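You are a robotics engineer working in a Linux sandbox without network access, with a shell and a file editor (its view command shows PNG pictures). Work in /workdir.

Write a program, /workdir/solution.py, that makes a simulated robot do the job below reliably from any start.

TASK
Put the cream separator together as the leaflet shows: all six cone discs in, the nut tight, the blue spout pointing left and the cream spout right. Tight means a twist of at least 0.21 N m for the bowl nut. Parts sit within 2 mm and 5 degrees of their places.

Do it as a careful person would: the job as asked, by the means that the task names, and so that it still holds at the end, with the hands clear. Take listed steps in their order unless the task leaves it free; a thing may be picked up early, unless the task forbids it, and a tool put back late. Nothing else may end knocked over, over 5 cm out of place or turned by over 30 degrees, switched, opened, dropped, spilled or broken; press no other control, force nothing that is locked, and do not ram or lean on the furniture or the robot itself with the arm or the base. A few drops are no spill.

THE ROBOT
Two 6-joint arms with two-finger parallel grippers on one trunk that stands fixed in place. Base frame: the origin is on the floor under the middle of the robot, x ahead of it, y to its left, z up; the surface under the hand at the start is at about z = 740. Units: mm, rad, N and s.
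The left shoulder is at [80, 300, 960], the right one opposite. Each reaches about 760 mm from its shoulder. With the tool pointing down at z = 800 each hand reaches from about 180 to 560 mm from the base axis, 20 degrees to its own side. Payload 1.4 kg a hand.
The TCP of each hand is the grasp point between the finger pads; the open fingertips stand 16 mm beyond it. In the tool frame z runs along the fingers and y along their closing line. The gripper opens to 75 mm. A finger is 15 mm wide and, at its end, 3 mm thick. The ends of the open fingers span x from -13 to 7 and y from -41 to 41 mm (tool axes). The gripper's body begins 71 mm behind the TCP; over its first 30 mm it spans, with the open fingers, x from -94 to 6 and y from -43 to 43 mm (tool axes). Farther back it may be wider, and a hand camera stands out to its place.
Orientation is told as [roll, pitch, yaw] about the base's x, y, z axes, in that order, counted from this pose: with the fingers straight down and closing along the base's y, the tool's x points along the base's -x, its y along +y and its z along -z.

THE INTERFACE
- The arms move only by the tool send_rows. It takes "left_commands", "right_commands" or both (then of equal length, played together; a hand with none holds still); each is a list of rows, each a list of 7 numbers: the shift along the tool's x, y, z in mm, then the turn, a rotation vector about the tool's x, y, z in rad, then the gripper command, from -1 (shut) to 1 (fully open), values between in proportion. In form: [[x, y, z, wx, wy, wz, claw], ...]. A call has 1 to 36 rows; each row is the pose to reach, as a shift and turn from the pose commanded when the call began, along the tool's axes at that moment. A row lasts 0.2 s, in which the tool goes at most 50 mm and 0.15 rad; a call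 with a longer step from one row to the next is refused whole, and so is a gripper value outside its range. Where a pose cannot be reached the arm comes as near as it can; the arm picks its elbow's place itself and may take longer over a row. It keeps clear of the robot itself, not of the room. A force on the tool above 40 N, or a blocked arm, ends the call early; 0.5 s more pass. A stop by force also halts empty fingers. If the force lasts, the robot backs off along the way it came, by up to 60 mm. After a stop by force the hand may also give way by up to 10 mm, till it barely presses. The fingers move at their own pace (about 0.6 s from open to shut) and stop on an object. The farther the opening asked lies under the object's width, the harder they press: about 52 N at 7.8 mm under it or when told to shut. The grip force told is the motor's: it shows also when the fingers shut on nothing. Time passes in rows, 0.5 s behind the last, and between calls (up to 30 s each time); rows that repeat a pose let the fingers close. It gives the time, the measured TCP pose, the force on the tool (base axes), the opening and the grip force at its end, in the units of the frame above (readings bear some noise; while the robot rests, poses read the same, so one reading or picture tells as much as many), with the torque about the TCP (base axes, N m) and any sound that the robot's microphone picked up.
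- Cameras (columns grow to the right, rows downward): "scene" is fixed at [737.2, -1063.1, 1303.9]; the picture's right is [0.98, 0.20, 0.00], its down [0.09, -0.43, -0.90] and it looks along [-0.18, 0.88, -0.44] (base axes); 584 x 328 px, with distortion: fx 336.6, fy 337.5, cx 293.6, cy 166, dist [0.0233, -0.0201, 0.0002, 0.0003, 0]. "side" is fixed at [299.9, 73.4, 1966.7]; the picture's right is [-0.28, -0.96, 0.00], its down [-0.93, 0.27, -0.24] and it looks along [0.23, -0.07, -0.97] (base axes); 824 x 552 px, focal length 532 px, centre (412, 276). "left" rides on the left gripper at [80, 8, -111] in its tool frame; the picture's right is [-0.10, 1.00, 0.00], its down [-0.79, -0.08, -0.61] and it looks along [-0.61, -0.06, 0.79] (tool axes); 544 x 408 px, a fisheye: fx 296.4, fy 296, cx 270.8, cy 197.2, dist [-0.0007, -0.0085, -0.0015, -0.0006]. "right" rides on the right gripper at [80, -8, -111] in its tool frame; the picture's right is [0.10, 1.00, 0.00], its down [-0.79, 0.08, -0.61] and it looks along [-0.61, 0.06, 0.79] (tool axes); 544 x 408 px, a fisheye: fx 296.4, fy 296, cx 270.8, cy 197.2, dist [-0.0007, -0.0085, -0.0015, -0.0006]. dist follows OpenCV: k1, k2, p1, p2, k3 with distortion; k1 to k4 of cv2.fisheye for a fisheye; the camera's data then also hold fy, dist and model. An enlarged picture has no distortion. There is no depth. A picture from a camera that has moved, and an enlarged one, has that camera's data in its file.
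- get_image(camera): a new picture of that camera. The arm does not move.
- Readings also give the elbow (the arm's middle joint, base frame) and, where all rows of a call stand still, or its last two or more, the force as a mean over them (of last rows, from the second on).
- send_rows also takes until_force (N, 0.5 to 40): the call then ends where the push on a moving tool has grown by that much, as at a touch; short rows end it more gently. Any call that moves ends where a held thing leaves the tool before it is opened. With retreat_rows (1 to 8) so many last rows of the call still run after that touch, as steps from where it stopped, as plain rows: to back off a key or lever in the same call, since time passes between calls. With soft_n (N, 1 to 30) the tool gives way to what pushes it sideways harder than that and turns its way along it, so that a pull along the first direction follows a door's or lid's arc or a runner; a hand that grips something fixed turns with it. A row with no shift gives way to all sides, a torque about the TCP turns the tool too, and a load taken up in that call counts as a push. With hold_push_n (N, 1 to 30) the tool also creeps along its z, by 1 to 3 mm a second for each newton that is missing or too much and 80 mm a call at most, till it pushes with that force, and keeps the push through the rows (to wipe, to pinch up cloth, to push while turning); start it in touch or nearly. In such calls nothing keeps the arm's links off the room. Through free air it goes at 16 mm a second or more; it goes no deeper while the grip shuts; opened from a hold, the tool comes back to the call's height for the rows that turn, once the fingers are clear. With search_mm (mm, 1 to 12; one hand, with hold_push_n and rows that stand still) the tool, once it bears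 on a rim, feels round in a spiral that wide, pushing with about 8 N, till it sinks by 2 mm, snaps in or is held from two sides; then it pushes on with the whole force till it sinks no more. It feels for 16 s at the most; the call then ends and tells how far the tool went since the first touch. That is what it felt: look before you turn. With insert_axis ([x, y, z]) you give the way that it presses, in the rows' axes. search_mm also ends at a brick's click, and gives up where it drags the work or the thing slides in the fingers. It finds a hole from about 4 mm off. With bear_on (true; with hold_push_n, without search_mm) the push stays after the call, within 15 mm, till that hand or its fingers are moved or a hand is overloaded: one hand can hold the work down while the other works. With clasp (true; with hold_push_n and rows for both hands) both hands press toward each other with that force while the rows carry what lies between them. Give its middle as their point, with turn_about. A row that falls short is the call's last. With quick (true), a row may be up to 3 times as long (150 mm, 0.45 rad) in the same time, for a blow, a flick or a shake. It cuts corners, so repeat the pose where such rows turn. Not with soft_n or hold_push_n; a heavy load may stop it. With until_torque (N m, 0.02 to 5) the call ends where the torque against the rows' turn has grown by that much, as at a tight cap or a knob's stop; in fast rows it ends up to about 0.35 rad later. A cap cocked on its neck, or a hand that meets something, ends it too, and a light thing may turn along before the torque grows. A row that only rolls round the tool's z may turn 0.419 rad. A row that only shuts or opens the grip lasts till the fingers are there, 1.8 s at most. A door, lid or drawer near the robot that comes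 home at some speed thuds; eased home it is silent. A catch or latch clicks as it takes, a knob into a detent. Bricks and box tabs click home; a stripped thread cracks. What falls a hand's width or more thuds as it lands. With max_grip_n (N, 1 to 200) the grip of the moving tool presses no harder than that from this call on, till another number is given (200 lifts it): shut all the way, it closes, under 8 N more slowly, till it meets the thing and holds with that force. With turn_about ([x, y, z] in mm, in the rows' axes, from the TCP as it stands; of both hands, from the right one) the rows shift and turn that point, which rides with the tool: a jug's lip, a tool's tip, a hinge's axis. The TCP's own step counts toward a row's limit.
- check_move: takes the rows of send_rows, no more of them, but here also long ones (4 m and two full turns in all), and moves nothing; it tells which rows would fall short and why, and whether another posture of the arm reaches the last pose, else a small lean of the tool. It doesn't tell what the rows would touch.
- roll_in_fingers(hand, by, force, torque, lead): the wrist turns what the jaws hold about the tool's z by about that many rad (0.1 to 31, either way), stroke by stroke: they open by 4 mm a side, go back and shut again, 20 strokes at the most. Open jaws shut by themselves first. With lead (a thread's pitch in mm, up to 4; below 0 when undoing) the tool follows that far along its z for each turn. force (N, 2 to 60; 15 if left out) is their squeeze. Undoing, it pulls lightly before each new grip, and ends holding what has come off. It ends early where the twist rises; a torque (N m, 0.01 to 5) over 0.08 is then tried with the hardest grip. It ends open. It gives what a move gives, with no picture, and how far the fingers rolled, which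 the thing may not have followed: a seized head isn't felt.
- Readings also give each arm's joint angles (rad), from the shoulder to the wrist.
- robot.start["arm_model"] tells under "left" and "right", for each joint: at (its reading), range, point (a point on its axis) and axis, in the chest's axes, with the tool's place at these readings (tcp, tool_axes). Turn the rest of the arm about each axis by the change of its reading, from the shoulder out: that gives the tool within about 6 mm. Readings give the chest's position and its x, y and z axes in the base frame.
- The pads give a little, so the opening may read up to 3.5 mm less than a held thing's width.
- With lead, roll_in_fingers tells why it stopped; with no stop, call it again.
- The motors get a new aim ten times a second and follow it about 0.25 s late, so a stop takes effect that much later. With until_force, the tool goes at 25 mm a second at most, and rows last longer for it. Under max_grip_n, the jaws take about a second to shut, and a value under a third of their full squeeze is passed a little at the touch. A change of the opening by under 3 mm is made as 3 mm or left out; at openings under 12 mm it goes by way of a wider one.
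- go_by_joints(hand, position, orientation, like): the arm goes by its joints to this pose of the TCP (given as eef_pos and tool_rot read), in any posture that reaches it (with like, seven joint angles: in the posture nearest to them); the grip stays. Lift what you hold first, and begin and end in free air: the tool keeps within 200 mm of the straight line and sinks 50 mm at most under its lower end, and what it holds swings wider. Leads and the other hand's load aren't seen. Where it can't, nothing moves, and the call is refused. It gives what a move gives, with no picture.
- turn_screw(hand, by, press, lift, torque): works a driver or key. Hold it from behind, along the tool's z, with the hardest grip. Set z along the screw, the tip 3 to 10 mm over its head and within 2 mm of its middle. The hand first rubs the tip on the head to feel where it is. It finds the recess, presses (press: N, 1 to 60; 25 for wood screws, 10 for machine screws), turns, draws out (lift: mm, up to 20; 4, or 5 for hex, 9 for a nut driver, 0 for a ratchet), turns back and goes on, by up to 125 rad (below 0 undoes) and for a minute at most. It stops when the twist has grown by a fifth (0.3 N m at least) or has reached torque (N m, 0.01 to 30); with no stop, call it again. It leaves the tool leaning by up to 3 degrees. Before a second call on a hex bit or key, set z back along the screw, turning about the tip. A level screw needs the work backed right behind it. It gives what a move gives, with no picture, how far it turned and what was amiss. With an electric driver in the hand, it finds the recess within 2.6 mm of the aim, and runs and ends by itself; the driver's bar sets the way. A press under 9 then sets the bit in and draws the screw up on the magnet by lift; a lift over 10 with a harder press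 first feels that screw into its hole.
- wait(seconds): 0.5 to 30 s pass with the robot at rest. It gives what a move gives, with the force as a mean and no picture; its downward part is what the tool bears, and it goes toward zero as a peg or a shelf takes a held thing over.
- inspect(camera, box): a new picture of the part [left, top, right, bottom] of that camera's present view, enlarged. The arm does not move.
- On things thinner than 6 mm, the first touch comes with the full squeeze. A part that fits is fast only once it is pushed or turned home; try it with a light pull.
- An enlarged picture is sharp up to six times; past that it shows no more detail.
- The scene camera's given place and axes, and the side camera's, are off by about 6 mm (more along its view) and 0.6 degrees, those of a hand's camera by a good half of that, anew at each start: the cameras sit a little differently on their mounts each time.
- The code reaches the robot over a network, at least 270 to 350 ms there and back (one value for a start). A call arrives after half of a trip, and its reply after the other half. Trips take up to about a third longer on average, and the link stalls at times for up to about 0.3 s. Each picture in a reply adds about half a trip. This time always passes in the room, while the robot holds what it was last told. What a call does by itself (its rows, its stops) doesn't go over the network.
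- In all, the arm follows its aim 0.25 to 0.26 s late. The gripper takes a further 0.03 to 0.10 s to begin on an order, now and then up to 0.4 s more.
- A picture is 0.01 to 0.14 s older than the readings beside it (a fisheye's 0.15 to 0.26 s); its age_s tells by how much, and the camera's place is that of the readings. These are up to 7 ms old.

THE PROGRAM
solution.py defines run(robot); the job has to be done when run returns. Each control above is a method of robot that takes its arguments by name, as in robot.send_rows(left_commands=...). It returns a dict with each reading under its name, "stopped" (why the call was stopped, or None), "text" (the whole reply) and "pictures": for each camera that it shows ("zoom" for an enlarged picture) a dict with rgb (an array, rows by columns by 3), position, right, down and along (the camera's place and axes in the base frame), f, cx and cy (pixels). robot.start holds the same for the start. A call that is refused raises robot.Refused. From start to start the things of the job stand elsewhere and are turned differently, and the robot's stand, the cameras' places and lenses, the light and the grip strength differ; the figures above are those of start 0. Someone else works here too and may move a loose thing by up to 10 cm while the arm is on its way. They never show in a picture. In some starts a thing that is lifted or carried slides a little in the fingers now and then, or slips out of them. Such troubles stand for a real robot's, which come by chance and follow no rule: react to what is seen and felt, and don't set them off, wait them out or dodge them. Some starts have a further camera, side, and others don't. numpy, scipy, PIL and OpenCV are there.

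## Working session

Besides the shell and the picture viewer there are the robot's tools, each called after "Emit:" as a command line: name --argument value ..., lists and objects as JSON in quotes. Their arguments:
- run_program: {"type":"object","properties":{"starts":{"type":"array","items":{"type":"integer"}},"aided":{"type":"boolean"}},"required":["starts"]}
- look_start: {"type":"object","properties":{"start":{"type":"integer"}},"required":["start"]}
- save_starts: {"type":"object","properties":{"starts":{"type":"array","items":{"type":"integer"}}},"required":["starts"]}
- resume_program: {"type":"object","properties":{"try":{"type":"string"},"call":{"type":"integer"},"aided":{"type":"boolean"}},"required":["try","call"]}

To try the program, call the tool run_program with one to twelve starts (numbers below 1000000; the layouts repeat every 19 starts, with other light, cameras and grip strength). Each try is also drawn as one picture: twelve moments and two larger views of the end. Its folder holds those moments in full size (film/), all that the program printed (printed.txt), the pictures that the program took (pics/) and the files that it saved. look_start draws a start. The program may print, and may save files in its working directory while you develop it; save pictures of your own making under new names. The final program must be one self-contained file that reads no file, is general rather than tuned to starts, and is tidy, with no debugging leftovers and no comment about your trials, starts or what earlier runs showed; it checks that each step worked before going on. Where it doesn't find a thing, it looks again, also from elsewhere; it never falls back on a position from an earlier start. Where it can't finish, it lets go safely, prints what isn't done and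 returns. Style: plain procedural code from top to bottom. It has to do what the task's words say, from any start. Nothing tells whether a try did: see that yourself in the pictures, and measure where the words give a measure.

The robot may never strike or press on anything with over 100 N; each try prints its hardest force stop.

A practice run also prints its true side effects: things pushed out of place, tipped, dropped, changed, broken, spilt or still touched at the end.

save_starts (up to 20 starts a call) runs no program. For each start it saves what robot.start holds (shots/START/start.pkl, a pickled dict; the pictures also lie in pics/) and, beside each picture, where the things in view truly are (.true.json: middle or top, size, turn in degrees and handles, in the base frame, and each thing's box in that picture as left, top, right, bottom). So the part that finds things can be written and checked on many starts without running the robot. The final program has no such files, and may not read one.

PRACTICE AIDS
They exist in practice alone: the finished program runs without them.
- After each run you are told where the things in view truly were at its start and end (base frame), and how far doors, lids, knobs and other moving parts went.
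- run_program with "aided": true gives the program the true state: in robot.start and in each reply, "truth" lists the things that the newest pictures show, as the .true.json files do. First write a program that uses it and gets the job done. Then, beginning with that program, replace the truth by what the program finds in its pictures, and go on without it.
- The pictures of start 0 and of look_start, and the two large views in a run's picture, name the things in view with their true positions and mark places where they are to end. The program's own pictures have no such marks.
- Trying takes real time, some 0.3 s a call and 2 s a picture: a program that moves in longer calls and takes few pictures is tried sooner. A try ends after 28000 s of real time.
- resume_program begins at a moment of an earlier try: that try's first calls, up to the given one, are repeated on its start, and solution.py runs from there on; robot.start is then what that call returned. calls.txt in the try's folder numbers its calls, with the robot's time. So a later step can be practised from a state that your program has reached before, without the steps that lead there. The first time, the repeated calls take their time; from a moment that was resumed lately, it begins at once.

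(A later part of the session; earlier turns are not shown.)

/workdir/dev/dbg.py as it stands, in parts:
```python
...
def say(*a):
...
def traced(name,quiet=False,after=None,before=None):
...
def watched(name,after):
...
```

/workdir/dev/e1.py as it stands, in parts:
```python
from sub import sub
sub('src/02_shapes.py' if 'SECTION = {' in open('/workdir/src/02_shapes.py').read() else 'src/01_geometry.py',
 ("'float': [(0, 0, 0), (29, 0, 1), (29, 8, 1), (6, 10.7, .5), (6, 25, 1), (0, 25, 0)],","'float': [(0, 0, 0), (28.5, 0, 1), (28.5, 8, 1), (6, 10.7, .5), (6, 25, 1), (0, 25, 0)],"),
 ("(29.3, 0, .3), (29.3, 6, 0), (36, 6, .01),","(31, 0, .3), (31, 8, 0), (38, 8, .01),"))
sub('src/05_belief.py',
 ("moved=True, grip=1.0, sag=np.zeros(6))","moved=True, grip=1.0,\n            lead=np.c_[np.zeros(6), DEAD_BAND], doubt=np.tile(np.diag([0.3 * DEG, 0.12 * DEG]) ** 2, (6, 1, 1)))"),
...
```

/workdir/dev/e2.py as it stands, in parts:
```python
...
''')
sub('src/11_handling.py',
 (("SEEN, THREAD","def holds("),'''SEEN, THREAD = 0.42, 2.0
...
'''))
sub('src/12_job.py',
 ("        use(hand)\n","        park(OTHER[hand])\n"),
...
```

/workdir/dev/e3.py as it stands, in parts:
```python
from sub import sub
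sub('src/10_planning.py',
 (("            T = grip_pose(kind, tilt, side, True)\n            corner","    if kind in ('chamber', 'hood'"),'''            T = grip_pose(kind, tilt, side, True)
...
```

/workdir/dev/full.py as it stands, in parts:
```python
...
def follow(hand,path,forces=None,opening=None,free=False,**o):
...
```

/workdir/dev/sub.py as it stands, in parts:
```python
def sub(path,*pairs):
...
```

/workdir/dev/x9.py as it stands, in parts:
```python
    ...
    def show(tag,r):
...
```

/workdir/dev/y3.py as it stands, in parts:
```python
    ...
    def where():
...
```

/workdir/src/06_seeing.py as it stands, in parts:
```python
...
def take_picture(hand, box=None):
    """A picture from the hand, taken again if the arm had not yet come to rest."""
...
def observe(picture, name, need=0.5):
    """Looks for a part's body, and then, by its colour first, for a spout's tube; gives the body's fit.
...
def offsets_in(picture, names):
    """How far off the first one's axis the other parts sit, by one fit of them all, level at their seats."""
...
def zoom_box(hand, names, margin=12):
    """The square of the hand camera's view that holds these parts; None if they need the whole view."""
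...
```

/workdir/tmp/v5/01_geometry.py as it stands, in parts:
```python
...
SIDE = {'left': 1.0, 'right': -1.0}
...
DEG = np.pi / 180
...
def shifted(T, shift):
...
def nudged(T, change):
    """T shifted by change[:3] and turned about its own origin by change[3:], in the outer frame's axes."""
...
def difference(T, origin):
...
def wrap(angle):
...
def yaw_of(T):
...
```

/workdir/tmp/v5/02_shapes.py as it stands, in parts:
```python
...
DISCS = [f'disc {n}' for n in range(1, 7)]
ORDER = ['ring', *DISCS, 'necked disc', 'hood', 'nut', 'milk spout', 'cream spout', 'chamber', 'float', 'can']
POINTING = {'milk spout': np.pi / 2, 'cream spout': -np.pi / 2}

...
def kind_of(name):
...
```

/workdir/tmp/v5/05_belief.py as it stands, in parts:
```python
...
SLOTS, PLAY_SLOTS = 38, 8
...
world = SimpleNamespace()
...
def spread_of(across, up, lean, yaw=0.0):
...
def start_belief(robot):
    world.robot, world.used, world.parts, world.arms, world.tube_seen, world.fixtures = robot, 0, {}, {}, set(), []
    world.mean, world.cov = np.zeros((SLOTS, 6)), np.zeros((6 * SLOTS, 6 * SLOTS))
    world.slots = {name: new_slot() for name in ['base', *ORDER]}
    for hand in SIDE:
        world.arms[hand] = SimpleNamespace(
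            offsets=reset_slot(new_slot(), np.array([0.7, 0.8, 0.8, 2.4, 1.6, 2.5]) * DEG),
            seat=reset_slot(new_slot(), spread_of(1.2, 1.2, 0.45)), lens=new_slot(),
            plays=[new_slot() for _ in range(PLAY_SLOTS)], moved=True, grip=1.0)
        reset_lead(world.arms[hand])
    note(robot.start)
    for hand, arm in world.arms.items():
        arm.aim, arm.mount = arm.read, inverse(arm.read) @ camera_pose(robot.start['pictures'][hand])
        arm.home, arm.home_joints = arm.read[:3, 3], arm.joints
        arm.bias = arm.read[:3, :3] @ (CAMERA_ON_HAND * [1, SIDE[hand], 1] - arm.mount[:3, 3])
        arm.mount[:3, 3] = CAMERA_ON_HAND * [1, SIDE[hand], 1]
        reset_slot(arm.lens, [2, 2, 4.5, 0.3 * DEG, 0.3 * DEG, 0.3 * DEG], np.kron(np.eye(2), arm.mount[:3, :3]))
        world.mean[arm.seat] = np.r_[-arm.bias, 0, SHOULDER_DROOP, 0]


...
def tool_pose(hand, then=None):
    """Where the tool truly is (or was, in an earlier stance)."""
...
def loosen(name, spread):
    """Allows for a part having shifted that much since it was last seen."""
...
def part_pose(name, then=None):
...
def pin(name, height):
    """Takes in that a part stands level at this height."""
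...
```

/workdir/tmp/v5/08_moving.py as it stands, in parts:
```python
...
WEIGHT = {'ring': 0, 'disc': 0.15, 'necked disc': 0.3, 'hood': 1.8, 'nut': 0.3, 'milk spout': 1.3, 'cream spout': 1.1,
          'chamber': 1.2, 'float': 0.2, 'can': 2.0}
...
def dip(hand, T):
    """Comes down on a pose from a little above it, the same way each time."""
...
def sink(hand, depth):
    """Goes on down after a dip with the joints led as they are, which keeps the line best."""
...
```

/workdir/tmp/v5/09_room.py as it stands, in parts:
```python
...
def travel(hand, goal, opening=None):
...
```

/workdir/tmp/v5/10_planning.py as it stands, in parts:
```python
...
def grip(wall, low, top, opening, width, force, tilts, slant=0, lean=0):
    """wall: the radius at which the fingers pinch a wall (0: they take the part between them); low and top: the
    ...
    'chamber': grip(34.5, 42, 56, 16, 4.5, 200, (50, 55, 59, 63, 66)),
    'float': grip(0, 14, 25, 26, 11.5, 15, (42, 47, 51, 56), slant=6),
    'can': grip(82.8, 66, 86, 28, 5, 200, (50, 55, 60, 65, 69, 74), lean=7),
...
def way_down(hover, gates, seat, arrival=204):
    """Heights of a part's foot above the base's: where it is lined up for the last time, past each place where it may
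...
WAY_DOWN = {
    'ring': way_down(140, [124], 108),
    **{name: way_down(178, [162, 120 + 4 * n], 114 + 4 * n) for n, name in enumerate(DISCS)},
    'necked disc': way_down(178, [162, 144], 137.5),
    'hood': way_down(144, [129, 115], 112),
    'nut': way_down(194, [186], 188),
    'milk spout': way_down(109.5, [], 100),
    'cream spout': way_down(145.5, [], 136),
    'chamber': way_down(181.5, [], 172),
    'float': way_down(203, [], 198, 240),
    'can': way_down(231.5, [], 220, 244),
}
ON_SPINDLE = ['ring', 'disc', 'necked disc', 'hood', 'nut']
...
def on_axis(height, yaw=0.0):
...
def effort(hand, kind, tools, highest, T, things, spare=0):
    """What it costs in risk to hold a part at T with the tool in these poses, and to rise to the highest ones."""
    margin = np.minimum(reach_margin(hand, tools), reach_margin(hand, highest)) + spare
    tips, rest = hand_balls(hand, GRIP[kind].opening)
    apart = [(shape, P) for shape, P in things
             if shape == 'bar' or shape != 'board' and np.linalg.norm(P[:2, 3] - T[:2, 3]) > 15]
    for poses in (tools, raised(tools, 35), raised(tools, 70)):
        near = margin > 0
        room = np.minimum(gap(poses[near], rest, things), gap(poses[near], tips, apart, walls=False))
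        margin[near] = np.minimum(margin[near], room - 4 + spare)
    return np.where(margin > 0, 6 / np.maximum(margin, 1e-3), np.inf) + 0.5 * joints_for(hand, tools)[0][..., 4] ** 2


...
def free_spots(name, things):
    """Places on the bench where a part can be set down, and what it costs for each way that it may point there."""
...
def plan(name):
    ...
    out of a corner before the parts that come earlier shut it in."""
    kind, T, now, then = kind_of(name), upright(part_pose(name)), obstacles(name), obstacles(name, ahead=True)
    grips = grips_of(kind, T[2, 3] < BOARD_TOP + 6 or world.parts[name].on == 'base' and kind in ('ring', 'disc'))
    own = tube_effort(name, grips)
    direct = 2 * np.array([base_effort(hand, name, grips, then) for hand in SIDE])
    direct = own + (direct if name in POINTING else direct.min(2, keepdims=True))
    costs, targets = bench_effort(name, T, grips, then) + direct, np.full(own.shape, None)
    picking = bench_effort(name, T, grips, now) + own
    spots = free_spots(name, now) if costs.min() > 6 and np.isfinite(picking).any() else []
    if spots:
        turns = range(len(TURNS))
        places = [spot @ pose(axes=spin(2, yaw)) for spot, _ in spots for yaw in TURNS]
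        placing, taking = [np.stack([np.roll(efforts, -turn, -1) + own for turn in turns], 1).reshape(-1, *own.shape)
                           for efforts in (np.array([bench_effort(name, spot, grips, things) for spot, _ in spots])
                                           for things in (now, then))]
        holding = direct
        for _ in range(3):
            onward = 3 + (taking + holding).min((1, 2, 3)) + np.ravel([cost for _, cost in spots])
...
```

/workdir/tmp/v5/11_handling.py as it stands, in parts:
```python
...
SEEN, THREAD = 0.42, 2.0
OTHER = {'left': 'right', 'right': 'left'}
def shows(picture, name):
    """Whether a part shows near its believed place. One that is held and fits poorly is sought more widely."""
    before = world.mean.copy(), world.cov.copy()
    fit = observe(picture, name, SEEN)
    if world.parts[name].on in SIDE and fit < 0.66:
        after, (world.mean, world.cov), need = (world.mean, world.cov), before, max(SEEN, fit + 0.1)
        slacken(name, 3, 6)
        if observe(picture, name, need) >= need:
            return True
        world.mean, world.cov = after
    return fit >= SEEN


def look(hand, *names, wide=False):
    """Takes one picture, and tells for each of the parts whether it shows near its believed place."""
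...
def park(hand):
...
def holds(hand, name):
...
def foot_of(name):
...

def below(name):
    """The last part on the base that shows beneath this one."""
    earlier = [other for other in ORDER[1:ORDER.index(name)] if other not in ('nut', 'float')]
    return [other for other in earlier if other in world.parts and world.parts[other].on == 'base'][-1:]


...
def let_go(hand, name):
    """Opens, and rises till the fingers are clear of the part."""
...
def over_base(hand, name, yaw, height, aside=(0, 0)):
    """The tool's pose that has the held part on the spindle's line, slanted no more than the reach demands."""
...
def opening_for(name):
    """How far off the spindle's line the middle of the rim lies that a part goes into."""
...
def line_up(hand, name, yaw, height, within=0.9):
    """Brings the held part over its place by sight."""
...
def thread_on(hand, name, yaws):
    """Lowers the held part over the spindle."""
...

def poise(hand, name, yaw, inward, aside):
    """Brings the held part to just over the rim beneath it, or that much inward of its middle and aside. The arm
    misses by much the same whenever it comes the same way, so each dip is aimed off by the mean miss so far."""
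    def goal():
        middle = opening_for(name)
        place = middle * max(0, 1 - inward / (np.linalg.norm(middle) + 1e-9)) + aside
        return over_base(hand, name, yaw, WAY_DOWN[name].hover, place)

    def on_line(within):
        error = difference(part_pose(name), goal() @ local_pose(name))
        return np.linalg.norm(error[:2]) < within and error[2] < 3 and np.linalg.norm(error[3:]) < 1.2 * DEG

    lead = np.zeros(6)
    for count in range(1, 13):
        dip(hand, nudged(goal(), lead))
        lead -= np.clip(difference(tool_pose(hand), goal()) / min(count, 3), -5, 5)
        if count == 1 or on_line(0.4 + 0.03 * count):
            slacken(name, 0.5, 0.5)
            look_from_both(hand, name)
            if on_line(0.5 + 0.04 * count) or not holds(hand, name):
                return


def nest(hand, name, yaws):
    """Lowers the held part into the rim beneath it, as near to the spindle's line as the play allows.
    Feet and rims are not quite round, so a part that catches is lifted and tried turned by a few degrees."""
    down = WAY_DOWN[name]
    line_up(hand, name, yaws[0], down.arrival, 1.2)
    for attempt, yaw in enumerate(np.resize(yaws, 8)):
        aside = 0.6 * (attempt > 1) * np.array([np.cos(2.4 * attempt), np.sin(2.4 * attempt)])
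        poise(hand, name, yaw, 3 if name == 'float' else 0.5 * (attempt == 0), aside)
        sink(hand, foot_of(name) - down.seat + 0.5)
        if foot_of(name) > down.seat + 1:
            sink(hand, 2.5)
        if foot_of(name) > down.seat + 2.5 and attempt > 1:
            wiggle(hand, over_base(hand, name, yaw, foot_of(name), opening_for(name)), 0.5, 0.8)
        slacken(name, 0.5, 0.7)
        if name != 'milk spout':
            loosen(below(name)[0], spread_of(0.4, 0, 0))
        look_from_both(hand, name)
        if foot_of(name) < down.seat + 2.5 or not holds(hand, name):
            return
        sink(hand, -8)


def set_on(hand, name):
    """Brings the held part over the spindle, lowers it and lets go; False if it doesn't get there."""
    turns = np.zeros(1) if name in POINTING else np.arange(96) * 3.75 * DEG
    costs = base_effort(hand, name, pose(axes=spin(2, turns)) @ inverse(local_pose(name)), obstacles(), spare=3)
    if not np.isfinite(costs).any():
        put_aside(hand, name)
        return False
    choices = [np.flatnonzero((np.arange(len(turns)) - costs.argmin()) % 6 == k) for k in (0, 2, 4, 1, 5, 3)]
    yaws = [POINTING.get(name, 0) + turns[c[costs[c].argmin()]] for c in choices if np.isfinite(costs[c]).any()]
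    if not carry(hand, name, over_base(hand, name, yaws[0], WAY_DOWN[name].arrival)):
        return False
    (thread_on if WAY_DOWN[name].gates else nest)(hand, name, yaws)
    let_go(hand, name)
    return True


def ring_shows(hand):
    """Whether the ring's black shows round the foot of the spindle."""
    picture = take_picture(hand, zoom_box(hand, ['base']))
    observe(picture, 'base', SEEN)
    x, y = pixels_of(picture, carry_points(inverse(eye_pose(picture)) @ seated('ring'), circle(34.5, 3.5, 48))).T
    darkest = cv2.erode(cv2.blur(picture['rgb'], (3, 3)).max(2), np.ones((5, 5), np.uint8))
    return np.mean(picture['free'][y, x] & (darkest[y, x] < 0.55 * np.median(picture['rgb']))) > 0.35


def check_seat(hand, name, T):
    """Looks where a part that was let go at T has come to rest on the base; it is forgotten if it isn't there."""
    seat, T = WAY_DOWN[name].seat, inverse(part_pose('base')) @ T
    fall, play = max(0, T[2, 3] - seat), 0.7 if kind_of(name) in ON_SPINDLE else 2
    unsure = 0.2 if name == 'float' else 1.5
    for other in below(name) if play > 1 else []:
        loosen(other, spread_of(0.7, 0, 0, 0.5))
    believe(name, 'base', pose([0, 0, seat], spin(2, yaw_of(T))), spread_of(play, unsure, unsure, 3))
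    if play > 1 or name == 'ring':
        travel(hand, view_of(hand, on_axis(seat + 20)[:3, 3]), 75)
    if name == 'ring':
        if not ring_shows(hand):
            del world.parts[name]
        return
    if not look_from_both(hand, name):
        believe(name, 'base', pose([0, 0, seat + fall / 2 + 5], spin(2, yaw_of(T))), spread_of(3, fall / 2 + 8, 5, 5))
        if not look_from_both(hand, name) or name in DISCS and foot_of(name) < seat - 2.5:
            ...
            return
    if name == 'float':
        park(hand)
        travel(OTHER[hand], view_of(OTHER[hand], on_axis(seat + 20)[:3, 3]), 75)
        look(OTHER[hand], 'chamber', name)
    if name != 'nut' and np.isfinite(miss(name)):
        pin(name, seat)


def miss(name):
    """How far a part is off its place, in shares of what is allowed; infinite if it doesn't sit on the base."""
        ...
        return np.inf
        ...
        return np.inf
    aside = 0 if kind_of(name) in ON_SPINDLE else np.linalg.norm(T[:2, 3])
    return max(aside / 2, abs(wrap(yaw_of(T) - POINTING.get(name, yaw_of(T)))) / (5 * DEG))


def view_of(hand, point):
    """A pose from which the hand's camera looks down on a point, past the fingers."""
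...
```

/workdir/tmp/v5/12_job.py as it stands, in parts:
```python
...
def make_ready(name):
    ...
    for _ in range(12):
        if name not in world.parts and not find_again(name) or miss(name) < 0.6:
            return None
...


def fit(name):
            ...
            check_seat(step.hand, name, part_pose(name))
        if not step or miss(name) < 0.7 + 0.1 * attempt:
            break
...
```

```bash
cd /workdir && cat > /tmp/e.py <<'E'
from sub import sub
sub('src/10_planning.py',
("""    'float': grip(0, 14, 25, 26, 11.5, 15, (42, 47, 51, 56), slant=6),""",
 """    'float': grip(0, 16, 25, 22, 11.5, 15, (42, 47, 51, 55, 58), slant=6),"""),
("""    'cream spout': way_down(145.5, [], 136),
    'chamber': way_down(181.5, [], 172),
    'float': way_down(203, [], 198, 240),
    'can': way_down(231.5, [], 220, 244),""",
"""    'cream spout': way_down(145.5, [], 136.15),
    'chamber': way_down(181.5, [], 172.2),
    'float': way_down(201, [], 198.2, 240),
    'can': way_down(231.5, [], 220.2, 244),"""),
("""margin[near] = np.minimum(margin[near], room - 4 + spare)
    return np.where(margin > 0, 6 / np.maximum(margin, 1e-3), np.inf) + 0.5""",
"""margin[near] = np.minimum(margin[near], room - (1 if kind == 'float' else 4) + spare)
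    return np.where(margin > 0, 6 / np.maximum(margin, 1e-3), np.inf) + 0.5"""),
("""    spots = free_spots(name, now) if costs.min() > 6 and np.isfinite(picking).any() else []
""","""    awkward = costs.min() > (1e3 if world.parts[name].on == 'base' else 6)
    spots = free_spots(name, now) if awkward and np.isfinite(picking).any() else []
"""))
sub('src/05_belief.py',
("""    world.mean, world.cov = np.zeros((SLOTS, 6)), np.zeros((6 * SLOTS, 6 * SLOTS))
""","""    world.mean, world.cov = np.zeros((SLOTS, 6)), np.zeros((6 * SLOTS, 6 * SLOTS))
    world.aside = dict.fromkeys(ORDER, np.zeros(2))
"""))
sub('src/11_handling.py',
('''    """Whether a part shows near its believed place. One that is held and fits poorly is sought more widely."""
    before =''','''    """Whether a part shows near its believed place. One that is held and fits poorly is sought more widely;
    the float isn't sought while the fingers and the chamber hide it."""
    if name == 'float' and world.parts[name].on in SIDE and foot_of(name) < 228 and near_axis(name):
        return True
    before ='''),
('''def below(name):
''','''def near_axis(name):
    return np.linalg.norm((part_pose(name) - part_pose('base'))[:2, 3]) < 30


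def below(name):
'''),
('''def poise(hand, name, yaw, inward, aside):
    """Brings the held part to just over the rim beneath it, or that much inward of its middle and aside. The arm
    misses by much the same whenever it comes the same way, so each dip is aimed off by the mean miss so far."""
    def goal():
        middle = opening_for(name)
        place = middle * max(0, 1 - inward / (np.linalg.norm(middle) + 1e-9)) + aside
        return over_base(hand, name, yaw, WAY_DOWN[name].hover, place)
''','''def poise(hand, name, yaw, aside=(0, 0)):
    """Brings the held part to just over its place in the part beneath it, or that much aside. The arm misses by
    much the same whenever it comes the same way, so each dip is aimed off by the mean miss so far."""
    def goal():
        return over_base(hand, name, yaw, WAY_DOWN[name].hover, opening_for(name) + aside)
'''),
('''    lead = np.zeros(6)
    for count in range(1, 13):
        dip(hand, nudged(goal(), lead))
        lead -= np.clip(difference(tool_pose(hand), goal()) / min(count, 3), -5, 5)
''','''    lead, most = np.zeros(6), np.repeat([4, DEG], 3)
    for count in range(1, 13):
        dip(hand, nudged(goal(), lead))
        lead = np.clip(lead - difference(tool_pose(hand), goal()) / min(count, 3), -most, most)
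'''),
('''    """Lowers the held part into the rim beneath it, as near to the spindle's line as the play allows.
    Feet and rims are not quite round, so a part that catches is lifted and tried turned by a few degrees."""
    down = WAY_DOWN[name]
    line_up(hand, name, yaws[0], down.arrival, 1.2)
    for attempt, yaw in enumerate(np.resize(yaws, 8)):
        aside = 0.6 * (attempt > 1) * np.array([np.cos(2.4 * attempt), np.sin(2.4 * attempt)])
        poise(hand, name, yaw, 3 if name == 'float' else 0.5 * (attempt == 0), aside)
        sink(hand, foot_of(name) - down.seat + 0.5)
        if foot_of(name) > down.seat + 1:
            sink(hand, 2.5)
''','''    """Lowers the held part into the rim beneath it. Feet and rims are not quite round, so a part that catches is
    lifted and tried turned by a few degrees."""
    down = WAY_DOWN[name]
    for attempt, yaw in enumerate(np.resize(yaws, 8)):
        poise(hand, name, yaw, 0.6 * (attempt > 1) * np.array([np.cos(2.4 * attempt), np.sin(2.4 * attempt)]))
        sink(hand, np.clip(foot_of(name) - down.seat + 0.5, 5, 15))
        if foot_of(name) > down.seat + 1.5:
            sink(hand, 2.5)
'''),
('''        if foot_of(name) < down.seat + 2.5 or not holds(hand, name):
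            return
        sink(hand, -8)

''','''        if foot_of(name) < down.seat + 2.5 or not holds(hand, name):
            return
        sink(hand, -8)


def gauge(hand, names):
    """How far off the first part's axis a hand sees the others sit; None if one of them doesn't show."""
    picture = take_picture(hand, zoom_box(hand, names))
    if min(observe(picture, name, SEEN) for name in names) >= SEEN:
        return offsets_in(picture, names)


def stack_offsets(hands):
    """How far off the spindle's line the cream spout, the chamber and the float in it sit; None if that doesn't show."""
    for name in STACK:
        loosen(name, spread_of(1, 0, 0))
    found = [offsets[[1, 2, 2]] for offsets in (gauge(hand, ['base', *STACK]) for hand in hands) if offsets is not None]
    return np.mean(found, 0) + [(0, 0), (0, 0), world.aside['float']] if found else None


def centre(hand):
    """The plays of the stacked parts add up, so the held can, once it sits, draws them onto the spindle's line."""
    weight, push, last = np.array([0, 0, -WEIGHT['can']]), 0, np.zeros(3)
    follow(hand, [tool_pose(hand)] * 3, np.linspace(0.3, 1, 3)[:, None] * weight)
    for _ in range(20):
        offsets = stack_offsets([OTHER[hand]])
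        if offsets is None or np.linalg.norm(offsets.mean(0)) < 0.6:
            break
        shift = -np.r_[offsets.mean(0), 0]
        push, last = (push + 0.3 if shift @ last > 0 else 0), shift
        follow(hand, [shifted(tool_pose(hand), shift)], [weight + push * shift / np.linalg.norm(shift)])
    follow(hand, [tool_pose(hand)], [weight])

'''),
('''    (thread_on if WAY_DOWN[name].gates else nest)(hand, name, yaws)
    let_go(hand, name)
''','''    if kind_of(name) in ON_SPINDLE:
        thread_on(hand, name, yaws)
    else:
        line_up(hand, name, yaws[0], WAY_DOWN[name].arrival, 1.2)
        poise(hand, name, yaws[0]) if name == 'float' else nest(hand, name, yaws)
    if name == 'can' and holds(hand, name) and foot_of(name) < WAY_DOWN[name].seat + 2.5:
        centre(hand)
    let_go(hand, name)
'''),
('''    if play > 1 or name == 'ring':
        travel(hand, view_of(hand, on_axis(seat + 20)[:3, 3]), 75)
''','''    if name in ('ring', 'float'):
        travel(hand, view_of(hand, on_axis(seat + 20)[:3, 3]), 75)
    elif play > 1:
        park(hand)
'''),
('''    if name == 'float':
        park(hand)
        travel(OTHER[hand], view_of(OTHER[hand], on_axis(seat + 20)[:3, 3]), 75)
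        look(OTHER[hand], 'chamber', name)
    if name != 'nut' and np.isfinite(miss(name)):
        pin(name, seat)
''','''    if name != 'nut' and np.isfinite(miss(name)):
        pin(name, seat)
        offsets = gauge(hand, ['chamber', name]) if name == 'float' else stack_offsets(SIDE) if name == 'can' else None
        world.aside[name] = np.zeros(2) if offsets is None else max(offsets, key=np.linalg.norm)
'''),
('''    aside = 0 if kind_of(name) in ON_SPINDLE else np.linalg.norm(T[:2, 3])
    return max(aside / 2, abs(wrap(yaw_of(T) - POINTING.get(name, yaw_of(T)))) / (5 * DEG))
''','''    return max(np.linalg.norm(world.aside[name]) / 2, abs(wrap(yaw_of(T) - POINTING.get(name, yaw_of(T)))) / (5 * DEG))
'''))
sub('src/02_shapes.py',
("""ORDER = ['ring', *DISCS, 'necked disc', 'hood', 'nut', 'milk spout', 'cream spout', 'chamber', 'float', 'can']
""","""STACK = ['milk spout', 'cream spout', 'chamber']
ORDER = ['ring', *DISCS, 'necked disc', 'hood', 'nut', *STACK, 'float', 'can']
"""))
sub('src/12_job.py',
("miss(name) < 0.6:","miss(name) < 0.5:"),
("""        if not step or miss(name) < 0.7 + 0.1 * attempt:""","""        if not step or miss(name) < min(1, (0.75 if name == 'can' else 0.55) + 0.07 * attempt):"""))
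E
cd dev && PYTHONPATH=. python /tmp/e.py && cat >> full.py <<'E'
watched('stack_offsets',lambda r,hs:say('OFFSETS',*(() if r is None else r)))
watched('gauge',lambda r,h,ns:say('gauge',h[0],*(() if r is None else np.round(r,2).tolist())))
traced('centre')
E
ls; cat y2.py 2>/dev/null | head; grep -n "CHECKPOINT" ../runs/046_start{94,96,102,110}/trace.txt | grep -E "milk|float|can|chamber"
```

```text
armfit.py
armreg.py
armreg2.py
base.py
bias.py
calib.py
can1.py
can2.py
can3.py
canfit.py
col.py
core.py
dbg.py
dep.py
det1.py
det2.py
det3.py
det4.py
det5.py
det6.py
e1.py
e2.py
e3.py
fing.py
fl1.py
fl2.py
fl3.py
floatfit.py
fr.py
full.py
h11.py
kin.py
lag.py
lag2.py
lay.py
match.py
meas1.py
meas2.py
meas3.py
mk.sh
mv.py
mv2.py
mv3.py
mv4.py
off1.py
off2.py
off3.py
over.txt
plan1.py
plan2.py
plot.py
res.py
s1.py
s2.py
sagfit.py
shape.py
short.py
show.py
st1.py
st2.py
st3.py
st4.py
st5.py
sub.py
t1.py
t2.py
t3.py
top.py
tub1.py
tub2.py
tub3.py
tub4.py
tub5.py
tube.py
up.py
wall.py
watch.py
x0.py
x1.py
x2.py
x3.py
x4.py
x5.py
x6.py
x7.py
x8.py
x9.py
y1.py
y2.py
y3.py
y4.py
y5.py
y6.py
y7.py
def run(robot):
    st=pickle.load(open("/workdir/shots/41/start.pkl","rb")); start_belief(Counted(robot,st)); note(robot.wait(seconds=0.5)); h='right'; arm=world.arms[h]; anchor(h)
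    move(h,pose([520,-160,1000],tool_axes(55*DEG,18*DEG)))
    q0=backward(shifted(arm.aim,-shoulder(h)))[0]; out=[]; first=None
    seq=[(0,0)]*2+[(2,a) for a in (.2,.4,.6,.8,1,.8,.6,.4,.2,0)]+[(3,a) for a in (.2,.4,.6,.8,.6,.4,.2,0,-.2)]
    for j,a in seq:
        send(h,[shifted(forward(q0+np.eye(6)[j]*a*DEG),shoulder(h))]*2); R=arm.read
        p=robot.inspect(camera=h,box=[212,20,332,140])['pictures']['zoom']; C=camera_pose(p)
        note(robot.wait(seconds=0.5)); R2=arm.read
        g=p['rgb'].astype(np.float32).mean(2)
../runs/046_start94/trace.txt:505:[430] CHECKPOINT milk spout clock 1101
../runs/046_start94/trace.txt:711:[541] CHECKPOINT chamber clock 1384
../runs/046_start94/trace.txt:835:[608] CHECKPOINT float clock 1532
../runs/046_start94/trace.txt:955:[677] CHECKPOINT can clock 1711
../runs/046_start96/trace.txt:561:[511] CHECKPOINT milk spout clock 1348
../runs/046_start96/trace.txt:836:[647] CHECKPOINT chamber clock 1691
../runs/046_start96/trace.txt:1130:[811] CHECKPOINT float clock 2099
../runs/046_start96/trace.txt:1416:[978] CHECKPOINT can clock 2593
../runs/046_start102/trace.txt:504:[425] CHECKPOINT milk spout clock 1114
../runs/046_start102/trace.txt:874:[617] CHECKPOINT chamber clock 1619
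../runs/046_start102/trace.txt:937:[651] CHECKPOINT float clock 1694
../runs/046_start102/trace.txt:1087:[728] CHECKPOINT can clock 1896
../runs/046_start110/trace.txt:506:[437] CHECKPOINT milk spout clock 1148
../runs/046_start110/trace.txt:1061:[711] CHECKPOINT chamber clock 1810
../runs/046_start110/trace.txt:1176:[779] CHECKPOINT float clock 1959
```

```bash
cd /workdir && cat > /tmp/e.py <<'E'
from sub import sub
sub('src/11_handling.py',
('''    weight, push, last = np.array([0, 0, -WEIGHT['can']]), 0, np.zeros(3)
    follow(hand, [tool_pose(hand)] * 3, np.linspace(0.3, 1, 3)[:, None] * weight)
''','''    start, weight, push, last = tool_pose(hand), np.array([0, 0, -WEIGHT['can']]), 0, np.zeros(3)
    follow(hand, [start] * 3, np.linspace(0.3, 1, 3)[:, None] * weight)
'''),
('''        follow(hand, [shifted(tool_pose(hand), shift)], [weight + push * shift / np.linalg.norm(shift)])
''','''        goal = shifted(start, (tool_pose(hand) - start)[:3, 3] * [1, 1, 0] + shift)
        follow(hand, [goal], [weight + push * shift / np.linalg.norm(shift)])
'''))
E
cd dev && PYTHONPATH=. python /tmp/e.py && cd .. && dev/mk.sh dev/full.py && python -c "import solution" && python -m pyflakes solution.py 2>/dev/null | head
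```

```text
(no output)
```

Emit:
run_program --starts '[113,115,117,121,124,126,130,131]' --aided true

```text
start 113: the program ran to its end; ended at 1822 s after 703 calls; force stops 0; side effects: none; picture: runs/048_start113/film.png
truly, at the start (base frame, mm): sealing ring middle [416.0, 337.0, 762.0], turned -84.0 degrees; cone disc middle [425.0, 250.0, 769.0], turned -84.0 degrees; cone disc middle [434.0, 162.0, 769.0], turned -84.0 degrees; cone disc middle [442.0, 75.0, 769.0], turned -84.0 degrees; cone disc middle [506.0, 346.0, 769.0], turned -84.0 degrees; cone disc middle [514.0, 259.0, 769.0], turned -84.0 degrees; cone disc middle [523.0, 171.0, 769.0], turned -84.0 degrees; necked disc middle [532.0, 84.0, 778.0], turned -84.0 degrees; bowl hood middle [487.0, -72.0, 773.0], turned -28.0 degrees; milk spout middle [660.0, 46.0, 770.0], turned -87.0 degrees; cream spout middle [425.0, -314.0, 761.0], turned -92.0 degrees; float chamber middle [739.0, -239.0, 768.0], turned -20.0 degrees; float middle [430.0, -468.0, 752.0], turned 76.0 degrees; milk can middle [721.0, -487.0, 783.0], turned -80.0 degrees; bowl nut middle [480.0, -169.0, 746.0], turned 69.0 degrees; peg board middle [474.0, 211.0, 760.0], turned -84.0 degrees
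truly, at the end (base frame, mm): sealing ring middle [596.0, -101.0, 850.0], turned -168.0 degrees; cone disc middle [595.0, -100.0, 863.0], turned -135.0 degrees; cone disc middle [595.0, -100.0, 867.0], turned -136.0 degrees; cone disc middle [595.0, -100.0, 871.0], turned -107.0 degrees; cone disc middle [595.0, -100.0, 878.0], turned -137.0 degrees; cone disc middle [595.0, -100.0, 882.0], turned -82.0 degrees; necked disc middle [594.0, -100.0, 895.0], turned -109.0 degrees; bowl hood middle [595.0, -100.0, 885.0], turned -20.0 degrees; milk spout middle [596.0, -63.0, 870.0], turned 89.0 degrees; cream spout middle [596.0, -137.0, 897.0], turned -89.0 degrees; float chamber middle [595.0, -100.0, 940.0], turned -24.0 degrees; float middle [596.0, -100.0, 950.0], turned 124.0 degrees; milk can middle [595.0, -100.0, 1003.0], turned -29.0 degrees; bowl nut middle [595.0, -100.0, 925.0], turned -145.0 degrees; peg board middle [474.0, 211.0, 760.0], turned -84.0 degrees
truly, parts that move: separator crank turns from 0 (shut) to 360 (open) degrees: -0 at the start, -0 to -0 on the way, -0 at the end
The separator is put together.
calls 703 clock 1818.2 wall 08:11 08:33

start 115: the program ran to its end; ended at 1670 s after 656 calls; force stops 2, the hardest at 40 N; side effects: none; picture: runs/048_start115/film.png
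truly, at the start (base frame, mm): sealing ring middle [478.0, 301.0, 762.0], turned -96.0 degrees; cone disc middle [469.0, 213.0, 769.0], turned -96.0 degrees; cone disc middle [461.0, 125.0, 769.0], turned -96.0 degrees; cone disc middle [452.0, 38.0, 769.0], turned -96.0 degrees; cone disc middle [568.0, 292.0, 769.0], turned -96.0 degrees; cone disc middle [559.0, 204.0, 769.0], turned -96.0 degrees; cone disc middle [550.0, 117.0, 769.0], turned -96.0 degrees; necked disc middle [541.0, 29.0, 778.0], turned -96.0 degrees; bowl hood middle [502.0, -100.0, 773.0], turned -138.0 degrees; milk spout middle [705.0, 67.0, 770.0], turned 84.0 degrees; cream spout middle [554.0, -289.0, 761.0], turned -96.0 degrees; float chamber middle [805.0, -247.0, 768.0], turned 73.0 degrees; float middle [515.0, -559.0, 752.0], turned 7.0 degrees; milk can middle [701.0, -527.0, 783.0], turned 81.0 degrees; bowl nut middle [409.0, -176.0, 746.0], turned -9.0 degrees; peg board middle [510.0, 165.0, 760.0], turned -96.0 degrees
truly, at the end (base frame, mm): sealing ring middle [644.0, -150.0, 850.0], turned 174.0 degrees; cone disc middle [645.0, -150.0, 871.0], turned -134.0 degrees; cone disc middle [645.0, -151.0, 867.0], turned -140.0 degrees; cone disc middle [645.0, -150.0, 863.0], turned -121.0 degrees; cone disc middle [645.0, -150.0, 883.0], turned -115.0 degrees; cone disc middle [645.0, -150.0, 879.0], turned -115.0 degrees; cone disc middle [645.0, -150.0, 875.0], turned -144.0 degrees; necked disc middle [645.0, -150.0, 896.0], turned -115.0 degrees; bowl hood middle [645.0, -150.0, 885.0], turned -146.0 degrees; milk spout middle [646.0, -114.0, 870.0], turned 90.0 degrees; cream spout middle [647.0, -187.0, 897.0], turned -88.0 degrees; float chamber middle [645.0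, -150.0, 940.0], turned 114.0 degrees; float middle [645.0, -150.0, 950.0], turned 49.0 degrees; milk can middle [645.0, -151.0, 1003.0], turned 118.0 degrees; bowl nut middle [645.0, -150.0, 925.0], turned 70.0 degrees; peg board middle [510.0, 165.0, 760.0], turned -96.0 degrees
truly, parts that move: separator crank turns from 0 (shut) to 360 (open) degrees: -0 at the start, -0 to -0 on the way, -0 at the end
The separator is put together.
calls 656 clock 1666.0 wall 08:10 08:31

start 117: the program ran to its end; ended at 1490 s after 589 calls; force stops 0; side effects: none; picture: runs/048_start117/film.png
truly, at the start (base frame, mm): sealing ring middle [409.0, 363.0, 762.0], turned -86.0 degrees; cone disc middle [416.0, 275.0, 769.0], turned -86.0 degrees; cone disc middle [422.0, 187.0, 769.0], turned -86.0 degrees; cone disc middle [428.0, 100.0, 769.0], turned -86.0 degrees; cone disc middle [499.0, 369.0, 769.0], turned -86.0 degrees; cone disc middle [505.0, 281.0, 769.0], turned -86.0 degrees; cone disc middle [511.0, 194.0, 769.0], turned -86.0 degrees; necked disc middle [518.0, 106.0, 778.0], turned -86.0 degrees; bowl hood middle [747.0, 32.0, 773.0], turned -108.0 degrees; milk spout middle [642.0, 317.0, 770.0], turned 87.0 degrees; cream spout middle [495.0, -137.0, 761.0], turned -97.0 degrees; float chamber middle [711.0, -96.0, 768.0], turned -179.0 degrees; float middle [461.0, -381.0, 752.0], turned -82.0 degrees; milk can middle [661.0, -392.0, 783.0], turned 113.0 degrees; bowl nut middle [437.0, 22.0, 746.0], turned -150.0 degrees; peg board middle [463.0, 234.0, 760.0], turned -86.0 degrees
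truly, at the end (base frame, mm): sealing ring middle [595.0, -1.0, 850.0], turned -169.0 degrees; cone disc middle [595.0, -1.0, 863.0], turned -56.0 degrees; cone disc middle [595.0, 0.0, 867.0], turned -124.0 degrees; cone disc middle [595.0, 0.0, 871.0], turned -105.0 degrees; cone disc middle [595.0, 0.0, 875.0], turned -115.0 degrees; cone disc middle [595.0, 0.0, 878.0], turned -112.0 degrees; cone disc middle [595.0, 0.0, 882.0], turned -106.0 degrees; necked disc middle [595.0, 0.0, 895.0], turned -93.0 degrees; bowl hood middle [595.0, 0.0, 885.0], turned -98.0 degrees; milk spout middle [597.0, 36.0, 870.0], turned 89.0 degrees; cream spout middle [595.0, -37.0, 897.0], turned -91.0 degrees; float chamber middle [595.0, 0.0, 940.0], turned 177.0 degrees; float middle [596.0, 0.0, 950.0], turned -43.0 degrees; milk can middle [595.0, 0.0, 1003.0], turned 147.0 degrees; bowl nut middle [595.0, 0.0, 925.0], turned -92.0 degrees; peg board middle [463.0, 234.0, 760.0], turned -86.0 degrees
truly, parts that move: separator crank turns from 0 (shut) to 360 (open) degrees: -0 at the start, -0 to -0 on the way, -0 at the end
The separator is put together.
calls 589 clock 1486.7 wall 08:10 08:30

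start 121: the program ran to its end; ended at 2140 s after 808 calls; force stops 0; side effects: none; picture: runs/048_start121/film.png
truly, at the start (base frame, mm): sealing ring middle [450.0, 340.0, 762.0], turned -92.0 degrees; cone disc middle [448.0, 252.0, 769.0], turned -92.0 degrees; cone disc middle [445.0, 164.0, 769.0], turned -92.0 degrees; cone disc middle [442.0, 76.0, 769.0], turned -92.0 degrees; cone disc middle [540.0, 337.0, 769.0], turned -92.0 degrees; cone disc middle [538.0, 249.0, 769.0], turned -92.0 degrees; cone disc middle [535.0, 161.0, 769.0], turned -92.0 degrees; necked disc middle [532.0, 73.0, 778.0], turned -92.0 degrees; bowl hood middle [491.0, -71.0, 773.0], turned 93.0 degrees; milk spout middle [719.0, 139.0, 770.0], turned -21.0 degrees; cream spout middle [490.0, -244.0, 761.0], turned -77.0 degrees; float chamber middle [713.0, -163.0, 768.0], turned 143.0 degrees; float middle [457.0, -412.0, 752.0], turned -147.0 degrees; milk can middle [730.0, -448.0, 783.0], turned 102.0 degrees; bowl nut middle [421.0, -34.0, 746.0], turned -98.0 degrees; peg board middle [491.0, 206.0, 760.0], turned -92.0 degrees
truly, at the end (base frame, mm): sealing ring middle [646.0, -50.0, 850.0], turned -159.0 degrees; cone disc middle [644.0, -50.0, 871.0], turned -114.0 degrees; cone disc middle [644.0, -50.0, 867.0], turned -120.0 degrees; cone disc middle [644.0, -50.0, 863.0], turned -105.0 degrees; cone disc middle [644.0, -50.0, 882.0], turned -99.0 degrees; cone disc middle [644.0, -50.0, 875.0], turned -100.0 degrees; cone disc middle [644.0, -50.0, 878.0], turned -124.0 degrees; necked disc middle [645.0, -50.0, 895.0], turned -84.0 degrees; bowl hood middle [645.0, -49.0, 885.0], turned 84.0 degrees; milk spout middle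 [642.0, -12.0, 870.0], turned 95.0 degrees; cream spout middle [646.0, -86.0, 897.0], turned -89.0 degrees; float chamber middle [645.0, -49.0, 940.0], turned 115.0 degrees; float middle [188.0, -123.0, 58.0], turned 79.0 degrees; milk can middle [730.0, -448.0, 783.0], turned 102.0 degrees; bowl nut middle [645.0, -50.0, 925.0], turned -16.0 degrees; peg board middle [491.0, 206.0, 760.0], turned -92.0 degrees
truly, parts that move: separator crank turns from 0 (shut) to 360 (open) degrees: -0 at the start, -0 to -0 on the way, -0 at the end
The float has left the fingers.
Not done: milk spout, float, can
calls 808 clock 2139.7 wall 08:11 08:38

start 124: the program ran to its end; ended at 2125 s after 849 calls; force stops 0; side effects: none; picture: runs/048_start124/film.png
truly, at the start (base frame, mm): sealing ring middle [456.0, 461.0, 762.0], turned -90.0 degrees; cone disc middle [457.0, 373.0, 769.0], turned -90.0 degrees; cone disc middle [458.0, 285.0, 769.0], turned -90.0 degrees; cone disc middle [458.0, 197.0, 769.0], turned -90.0 degrees; cone disc middle [546.0, 461.0, 769.0], turned -90.0 degrees; cone disc middle [547.0, 373.0, 769.0], turned -90.0 degrees; cone disc middle [548.0, 285.0, 769.0], turned -90.0 degrees; necked disc middle [548.0, 197.0, 778.0], turned -90.0 degrees; bowl hood middle [503.0, 70.0, 773.0], turned 68.0 degrees; milk spout middle [684.0, 337.0, 770.0], turned 96.0 degrees; cream spout middle [537.0, -179.0, 761.0], turned 88.0 degrees; float chamber middle [765.0, -99.0, 768.0], turned -141.0 degrees; float middle [557.0, -413.0, 752.0], turned -176.0 degrees; milk can middle [762.0, -344.0, 783.0], turned 96.0 degrees; bowl nut middle [419.0, 37.0, 746.0], turned 126.0 degrees; peg board middle [502.0, 329.0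, 760.0], turned -90.0 degrees
truly, at the end (base frame, mm): sealing ring middle [645.0, 49.0, 850.0], turned -153.0 degrees; cone disc middle [645.0, 50.0, 867.0], turned -134.0 degrees; cone disc middle [645.0, 50.0, 863.0], turned -116.0 degrees; cone disc middle [645.0, 50.0, 871.0], turned -104.0 degrees; cone disc middle [645.0, 50.0, 878.0], turned -116.0 degrees; cone disc middle [645.0, 50.0, 882.0], turned -105.0 degrees; necked disc middle [644.0, 50.0, 895.0], turned -103.0 degrees; bowl hood middle [645.0, 50.0, 885.0], turned 71.0 degrees; milk spout middle [646.0, 87.0, 870.0], turned 87.0 degrees; cream spout middle [640.0, 14.0, 897.0], turned -97.0 degrees; float chamber middle [645.0, 50.0, 940.0], turned -118.0 degrees; float middle [645.0, 50.0, 950.0], turned -116.0 degrees; milk can middle [645.0, 50.0, 1003.0], turned 152.0 degrees; bowl nut middle [645.0, 50.0, 925.0], turned -149.0 degrees; peg board middle [502.0, 329.0, 760.0], turned -90.0 degrees
truly, parts that move: separator crank turns from 0 (shut) to 360 (open) degrees: -0 at the start, -0 to -0 on the way, -0 at the end
The separator is put together.
calls 849 clock 2121.4 wall 08:10 08:38

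start 126: the program crashed; ended at 1113 s after 428 calls; force stops 0; side effects: none; picture: runs/048_start126/film.png
truly, at the start (base frame, mm): sealing ring middle [445.0, 375.0, 762.0], turned -89.0 degrees; cone disc middle [448.0, 287.0, 769.0], turned -89.0 degrees; cone disc middle [450.0, 199.0, 769.0], turned -89.0 degrees; cone disc middle [452.0, 111.0, 769.0], turned -89.0 degrees; cone disc middle [535.0, 377.0, 769.0], turned -89.0 degrees; cone disc middle [537.0, 289.0, 769.0], turned -89.0 degrees; cone disc middle [540.0, 201.0, 769.0], turned -89.0 degrees; necked disc middle [542.0, 113.0, 778.0], turned -89.0 degrees; bowl hood middle [534.0, -31.0, 773.0], turned 47.0 degrees; milk spout middle [711.0, 224.0, 770.0], turned -100.0 degrees; cream spout middle [499.0, -287.0, 761.0], turned -92.0 degrees; float chamber middle [787.0, -141.0, 768.0], turned 139.0 degrees; float middle [522.0, -534.0, 752.0], turned 151.0 degrees; milk can middle [745.0, -393.0, 783.0], turned 37.0 degrees; bowl nut middle [448.0, -149.0, 746.0], turned 48.0 degrees; peg board middle [494.0, 244.0, 760.0], turned -89.0 degrees
truly, at the end (base frame, mm): sealing ring middle [645.0, -51.0, 850.0], turned -169.0 degrees; cone disc middle [644.0, -50.0, 867.0], turned -137.0 degrees; cone disc middle [645.0, -50.0, 863.0], turned -139.0 degrees; cone disc middle [644.0, -50.0, 871.0], turned -108.0 degrees; cone disc middle [644.0, -50.0, 875.0], turned -108.0 degrees; cone disc middle [644.0, -50.0, 878.0], turned -112.0 degrees; cone disc middle [645.0, -50.0, 882.0], turned -108.0 degrees; necked disc middle [645.0, -50.0, 895.0], turned -108.0 degrees; bowl hood middle [645.0, -50.0, 885.0], turned 51.0 degrees; milk spout middle [711.0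, 224.0, 770.0], turned -100.0 degrees; cream spout middle [499.0, -287.0, 761.0], turned -92.0 degrees; float chamber middle [787.0, -141.0, 768.0], turned 139.0 degrees; float middle [522.0, -534.0, 752.0], turned 151.0 degrees; milk can middle [745.0, -393.0, 783.0], turned 37.0 degrees; bowl nut middle [645.0, -50.0, 925.0], turned 125.0 degrees; separator crank middle [736.0, -50.0, 769.0], turned to -0.0 degrees (shut 0.0, open 360.0)
truly, parts that move: separator crank turns from 0 (shut) to 360 (open) degrees: -0 at the start, -0 to -0 on the way, -0 at the end
Traceback (most recent call last):
  File "solution.py", line 2213, in run
    _run2(robot)
    ~~~~~^^^^^^^
  File "solution.py", line 2205, in run
    t0=time.strftime('%H:%M'); _run(Counted(robot)); say('END clock',DBG.clock); print('calls',DBG.calls,'clock',DBG.clock,'wall',t0,time.strftime('%H:%M'))
                               ~~~~^^^^^^^^^^^^^^^^
  File "solution.py", line 2060, in run
    make_ready(name)
    ~~~~~~~~~~^^^^^^
  File "solution.py", line 2149, in g
    try: r=f(*a,**k)
           ~^^^^^^^^
  File "solution.py", line 2032, in make_ready
    if world.parts[name].on == 'base' or not draw_near(name):
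                                             ~~~~~~~~~^^^^^^
  File "solution.py", line 2149, in g
    try: r=f(*a,**k)
           ~^^^^^^^^
  File "solution.py", line 1588, in draw_near
    step = plan_drawing(name, 45)
  File "solution.py", line 2159, in g
    r=f(*a,**k); after(r,*a,**k); return r
  File "solution.py", line 1428, in plan_drawing
    for hold, opening, cost in far_holds(kind):
                               ~~~~~~~~~^^^^^^
  File "solution.py", line 1411, in far_holds
    tips, rim = hand_balls('left', 0)[0], SECTION[kind][SECTION[kind][:, 1] == way.top, 0][1]
                                          ~~~~~~~~~~~~~~~~~~~~~~~~~~~~~~~~~~~~~~~~~~~~~~~~^^^
IndexError: index 1 is out of bounds for axis 0 with size 1

start 130: the program ran to its end; ended at 1772 s after 703 calls; force stops 0; side effects: none; picture: runs/048_start130/film.png
truly, at the start (base frame, mm): sealing ring middle [460.0, 315.0, 762.0], turned -90.0 degrees; cone disc middle [460.0, 227.0, 769.0], turned -90.0 degrees; cone disc middle [459.0, 139.0, 769.0], turned -90.0 degrees; cone disc middle [458.0, 51.0, 769.0], turned -90.0 degrees; cone disc middle [550.0, 315.0, 769.0], turned -90.0 degrees; cone disc middle [550.0, 227.0, 769.0], turned -90.0 degrees; cone disc middle [549.0, 139.0, 769.0], turned -90.0 degrees; necked disc middle [548.0, 51.0, 778.0], turned -90.0 degrees; bowl hood middle [504.0, -50.0, 773.0], turned -74.0 degrees; milk spout middle [703.0, 119.0, 770.0], turned -74.0 degrees; cream spout middle [499.0, -261.0, 761.0], turned -88.0 degrees; float chamber middle [687.0, -230.0, 768.0], turned 79.0 degrees; float middle [523.0, -422.0, 752.0], turned 68.0 degrees; milk can middle [713.0, -546.0, 783.0], turned 29.0 degrees; bowl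 nut middle [418.0, -70.0, 746.0], turned -66.0 degrees; peg board middle [504.0, 183.0, 760.0], turned -90.0 degrees
truly, at the end (base frame, mm): sealing ring middle [645.0, -101.0, 850.0], turned -165.0 degrees; cone disc middle [645.0, -100.0, 867.0], turned -131.0 degrees; cone disc middle [645.0, -100.0, 863.0], turned -131.0 degrees; cone disc middle [645.0, -100.0, 871.0], turned -112.0 degrees; cone disc middle [645.0, -100.0, 883.0], turned -105.0 degrees; cone disc middle [645.0, -100.0, 879.0], turned -118.0 degrees; cone disc middle [645.0, -100.0, 875.0], turned -95.0 degrees; necked disc middle [645.0, -100.0, 896.0], turned -102.0 degrees; bowl hood middle [645.0, -101.0, 885.0], turned -86.0 degrees; milk spout middle [647.0, -63.0, 870.0], turned 89.0 degrees; cream spout middle [647.0, -137.0, 897.0], turned -88.0 degrees; float chamber middle [646.0, -100.0, 940.0], turned 46.0 degrees; float middle [645.0, -100.0, 950.0], turned 106.0 degrees; milk can middle [645.0, -100.0, 1003.0], turned 69.0 degrees; peg board middle [504.0, 183.0, 760.0], turned -90.0 degrees
truly, parts that move: separator crank turns from 0 (shut) to 360 (open) degrees: -0 at the start, -0 to -0 on the way, -0 at the end
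The separator is put together.
calls 703 clock 1768.7 wall 08:11 08:33

start 131: the program ran to its end; ended at 1839 s after 751 calls; force stops 0; side effects: none; picture: runs/048_start131/film.png
truly, at the start (base frame, mm): sealing ring middle [429.0, 230.0, 762.0], turned -91.0 degrees; cone disc middle [427.0, 142.0, 769.0], turned -91.0 degrees; cone disc middle [425.0, 54.0, 769.0], turned -91.0 degrees; cone disc middle [423.0, -34.0, 769.0], turned -91.0 degrees; cone disc middle [519.0, 228.0, 769.0], turned -91.0 degrees; cone disc middle [517.0, 140.0, 769.0], turned -91.0 degrees; cone disc middle [515.0, 52.0, 769.0], turned -91.0 degrees; necked disc middle [513.0, -36.0, 778.0], turned -91.0 degrees; bowl hood middle [461.0, -180.0, 773.0], turned 29.0 degrees; milk spout middle [656.0, 102.0, 770.0], turned 98.0 degrees; cream spout middle [484.0, -338.0, 761.0], turned -159.0 degrees; float chamber middle [728.0, -409.0, 768.0], turned 84.0 degrees; float middle [411.0, -522.0, 752.0], turned -177.0 degrees; milk can middle [583.0, -658.0, 783.0], turned 157.0 degrees; bowl nut middle [367.0, -161.0, 746.0], turned -71.0 degrees; peg board middle [471.0, 97.0, 760.0], turned -91.0 degrees
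truly, at the end (base frame, mm): sealing ring middle [596.0, -200.0, 850.0], turned -122.0 degrees; cone disc middle [595.0, -200.0, 871.0], turned -139.0 degrees; cone disc middle [595.0, -200.0, 867.0], turned -139.0 degrees; cone disc middle [595.0, -200.0, 863.0], turned -122.0 degrees; cone disc middle [595.0, -200.0, 879.0], turned -139.0 degrees; cone disc middle [595.0, -200.0, 875.0], turned -154.0 degrees; necked disc middle [595.0, -200.0, 896.0], turned -110.0 degrees; bowl hood middle [595.0, -200.0, 885.0], turned 21.0 degrees; milk spout middle [597.0, -163.0, 870.0], turned 88.0 degrees; cream spout middle [595.0, -237.0, 897.0], turned -90.0 degrees; float chamber middle [595.0, -200.0, 940.0], turned 114.0 degrees; float middle [595.0, -201.0, 950.0], turned -135.0 degrees; milk can middle [595.0, -200.0, 1003.0], turned -157.0 degrees; bowl nut middle [595.0, -200.0, 925.0], turned -23.0 degrees; peg board middle [471.0, 97.0, 760.0], turned -91.0 degrees
truly, parts that move: separator crank turns from 0 (shut) to 360 (open) degrees: -0 at the start, -0 to -0 on the way, -0 at the end
The separator is put together.
calls 751 clock 1835.5 wall 08:10 08:34
```

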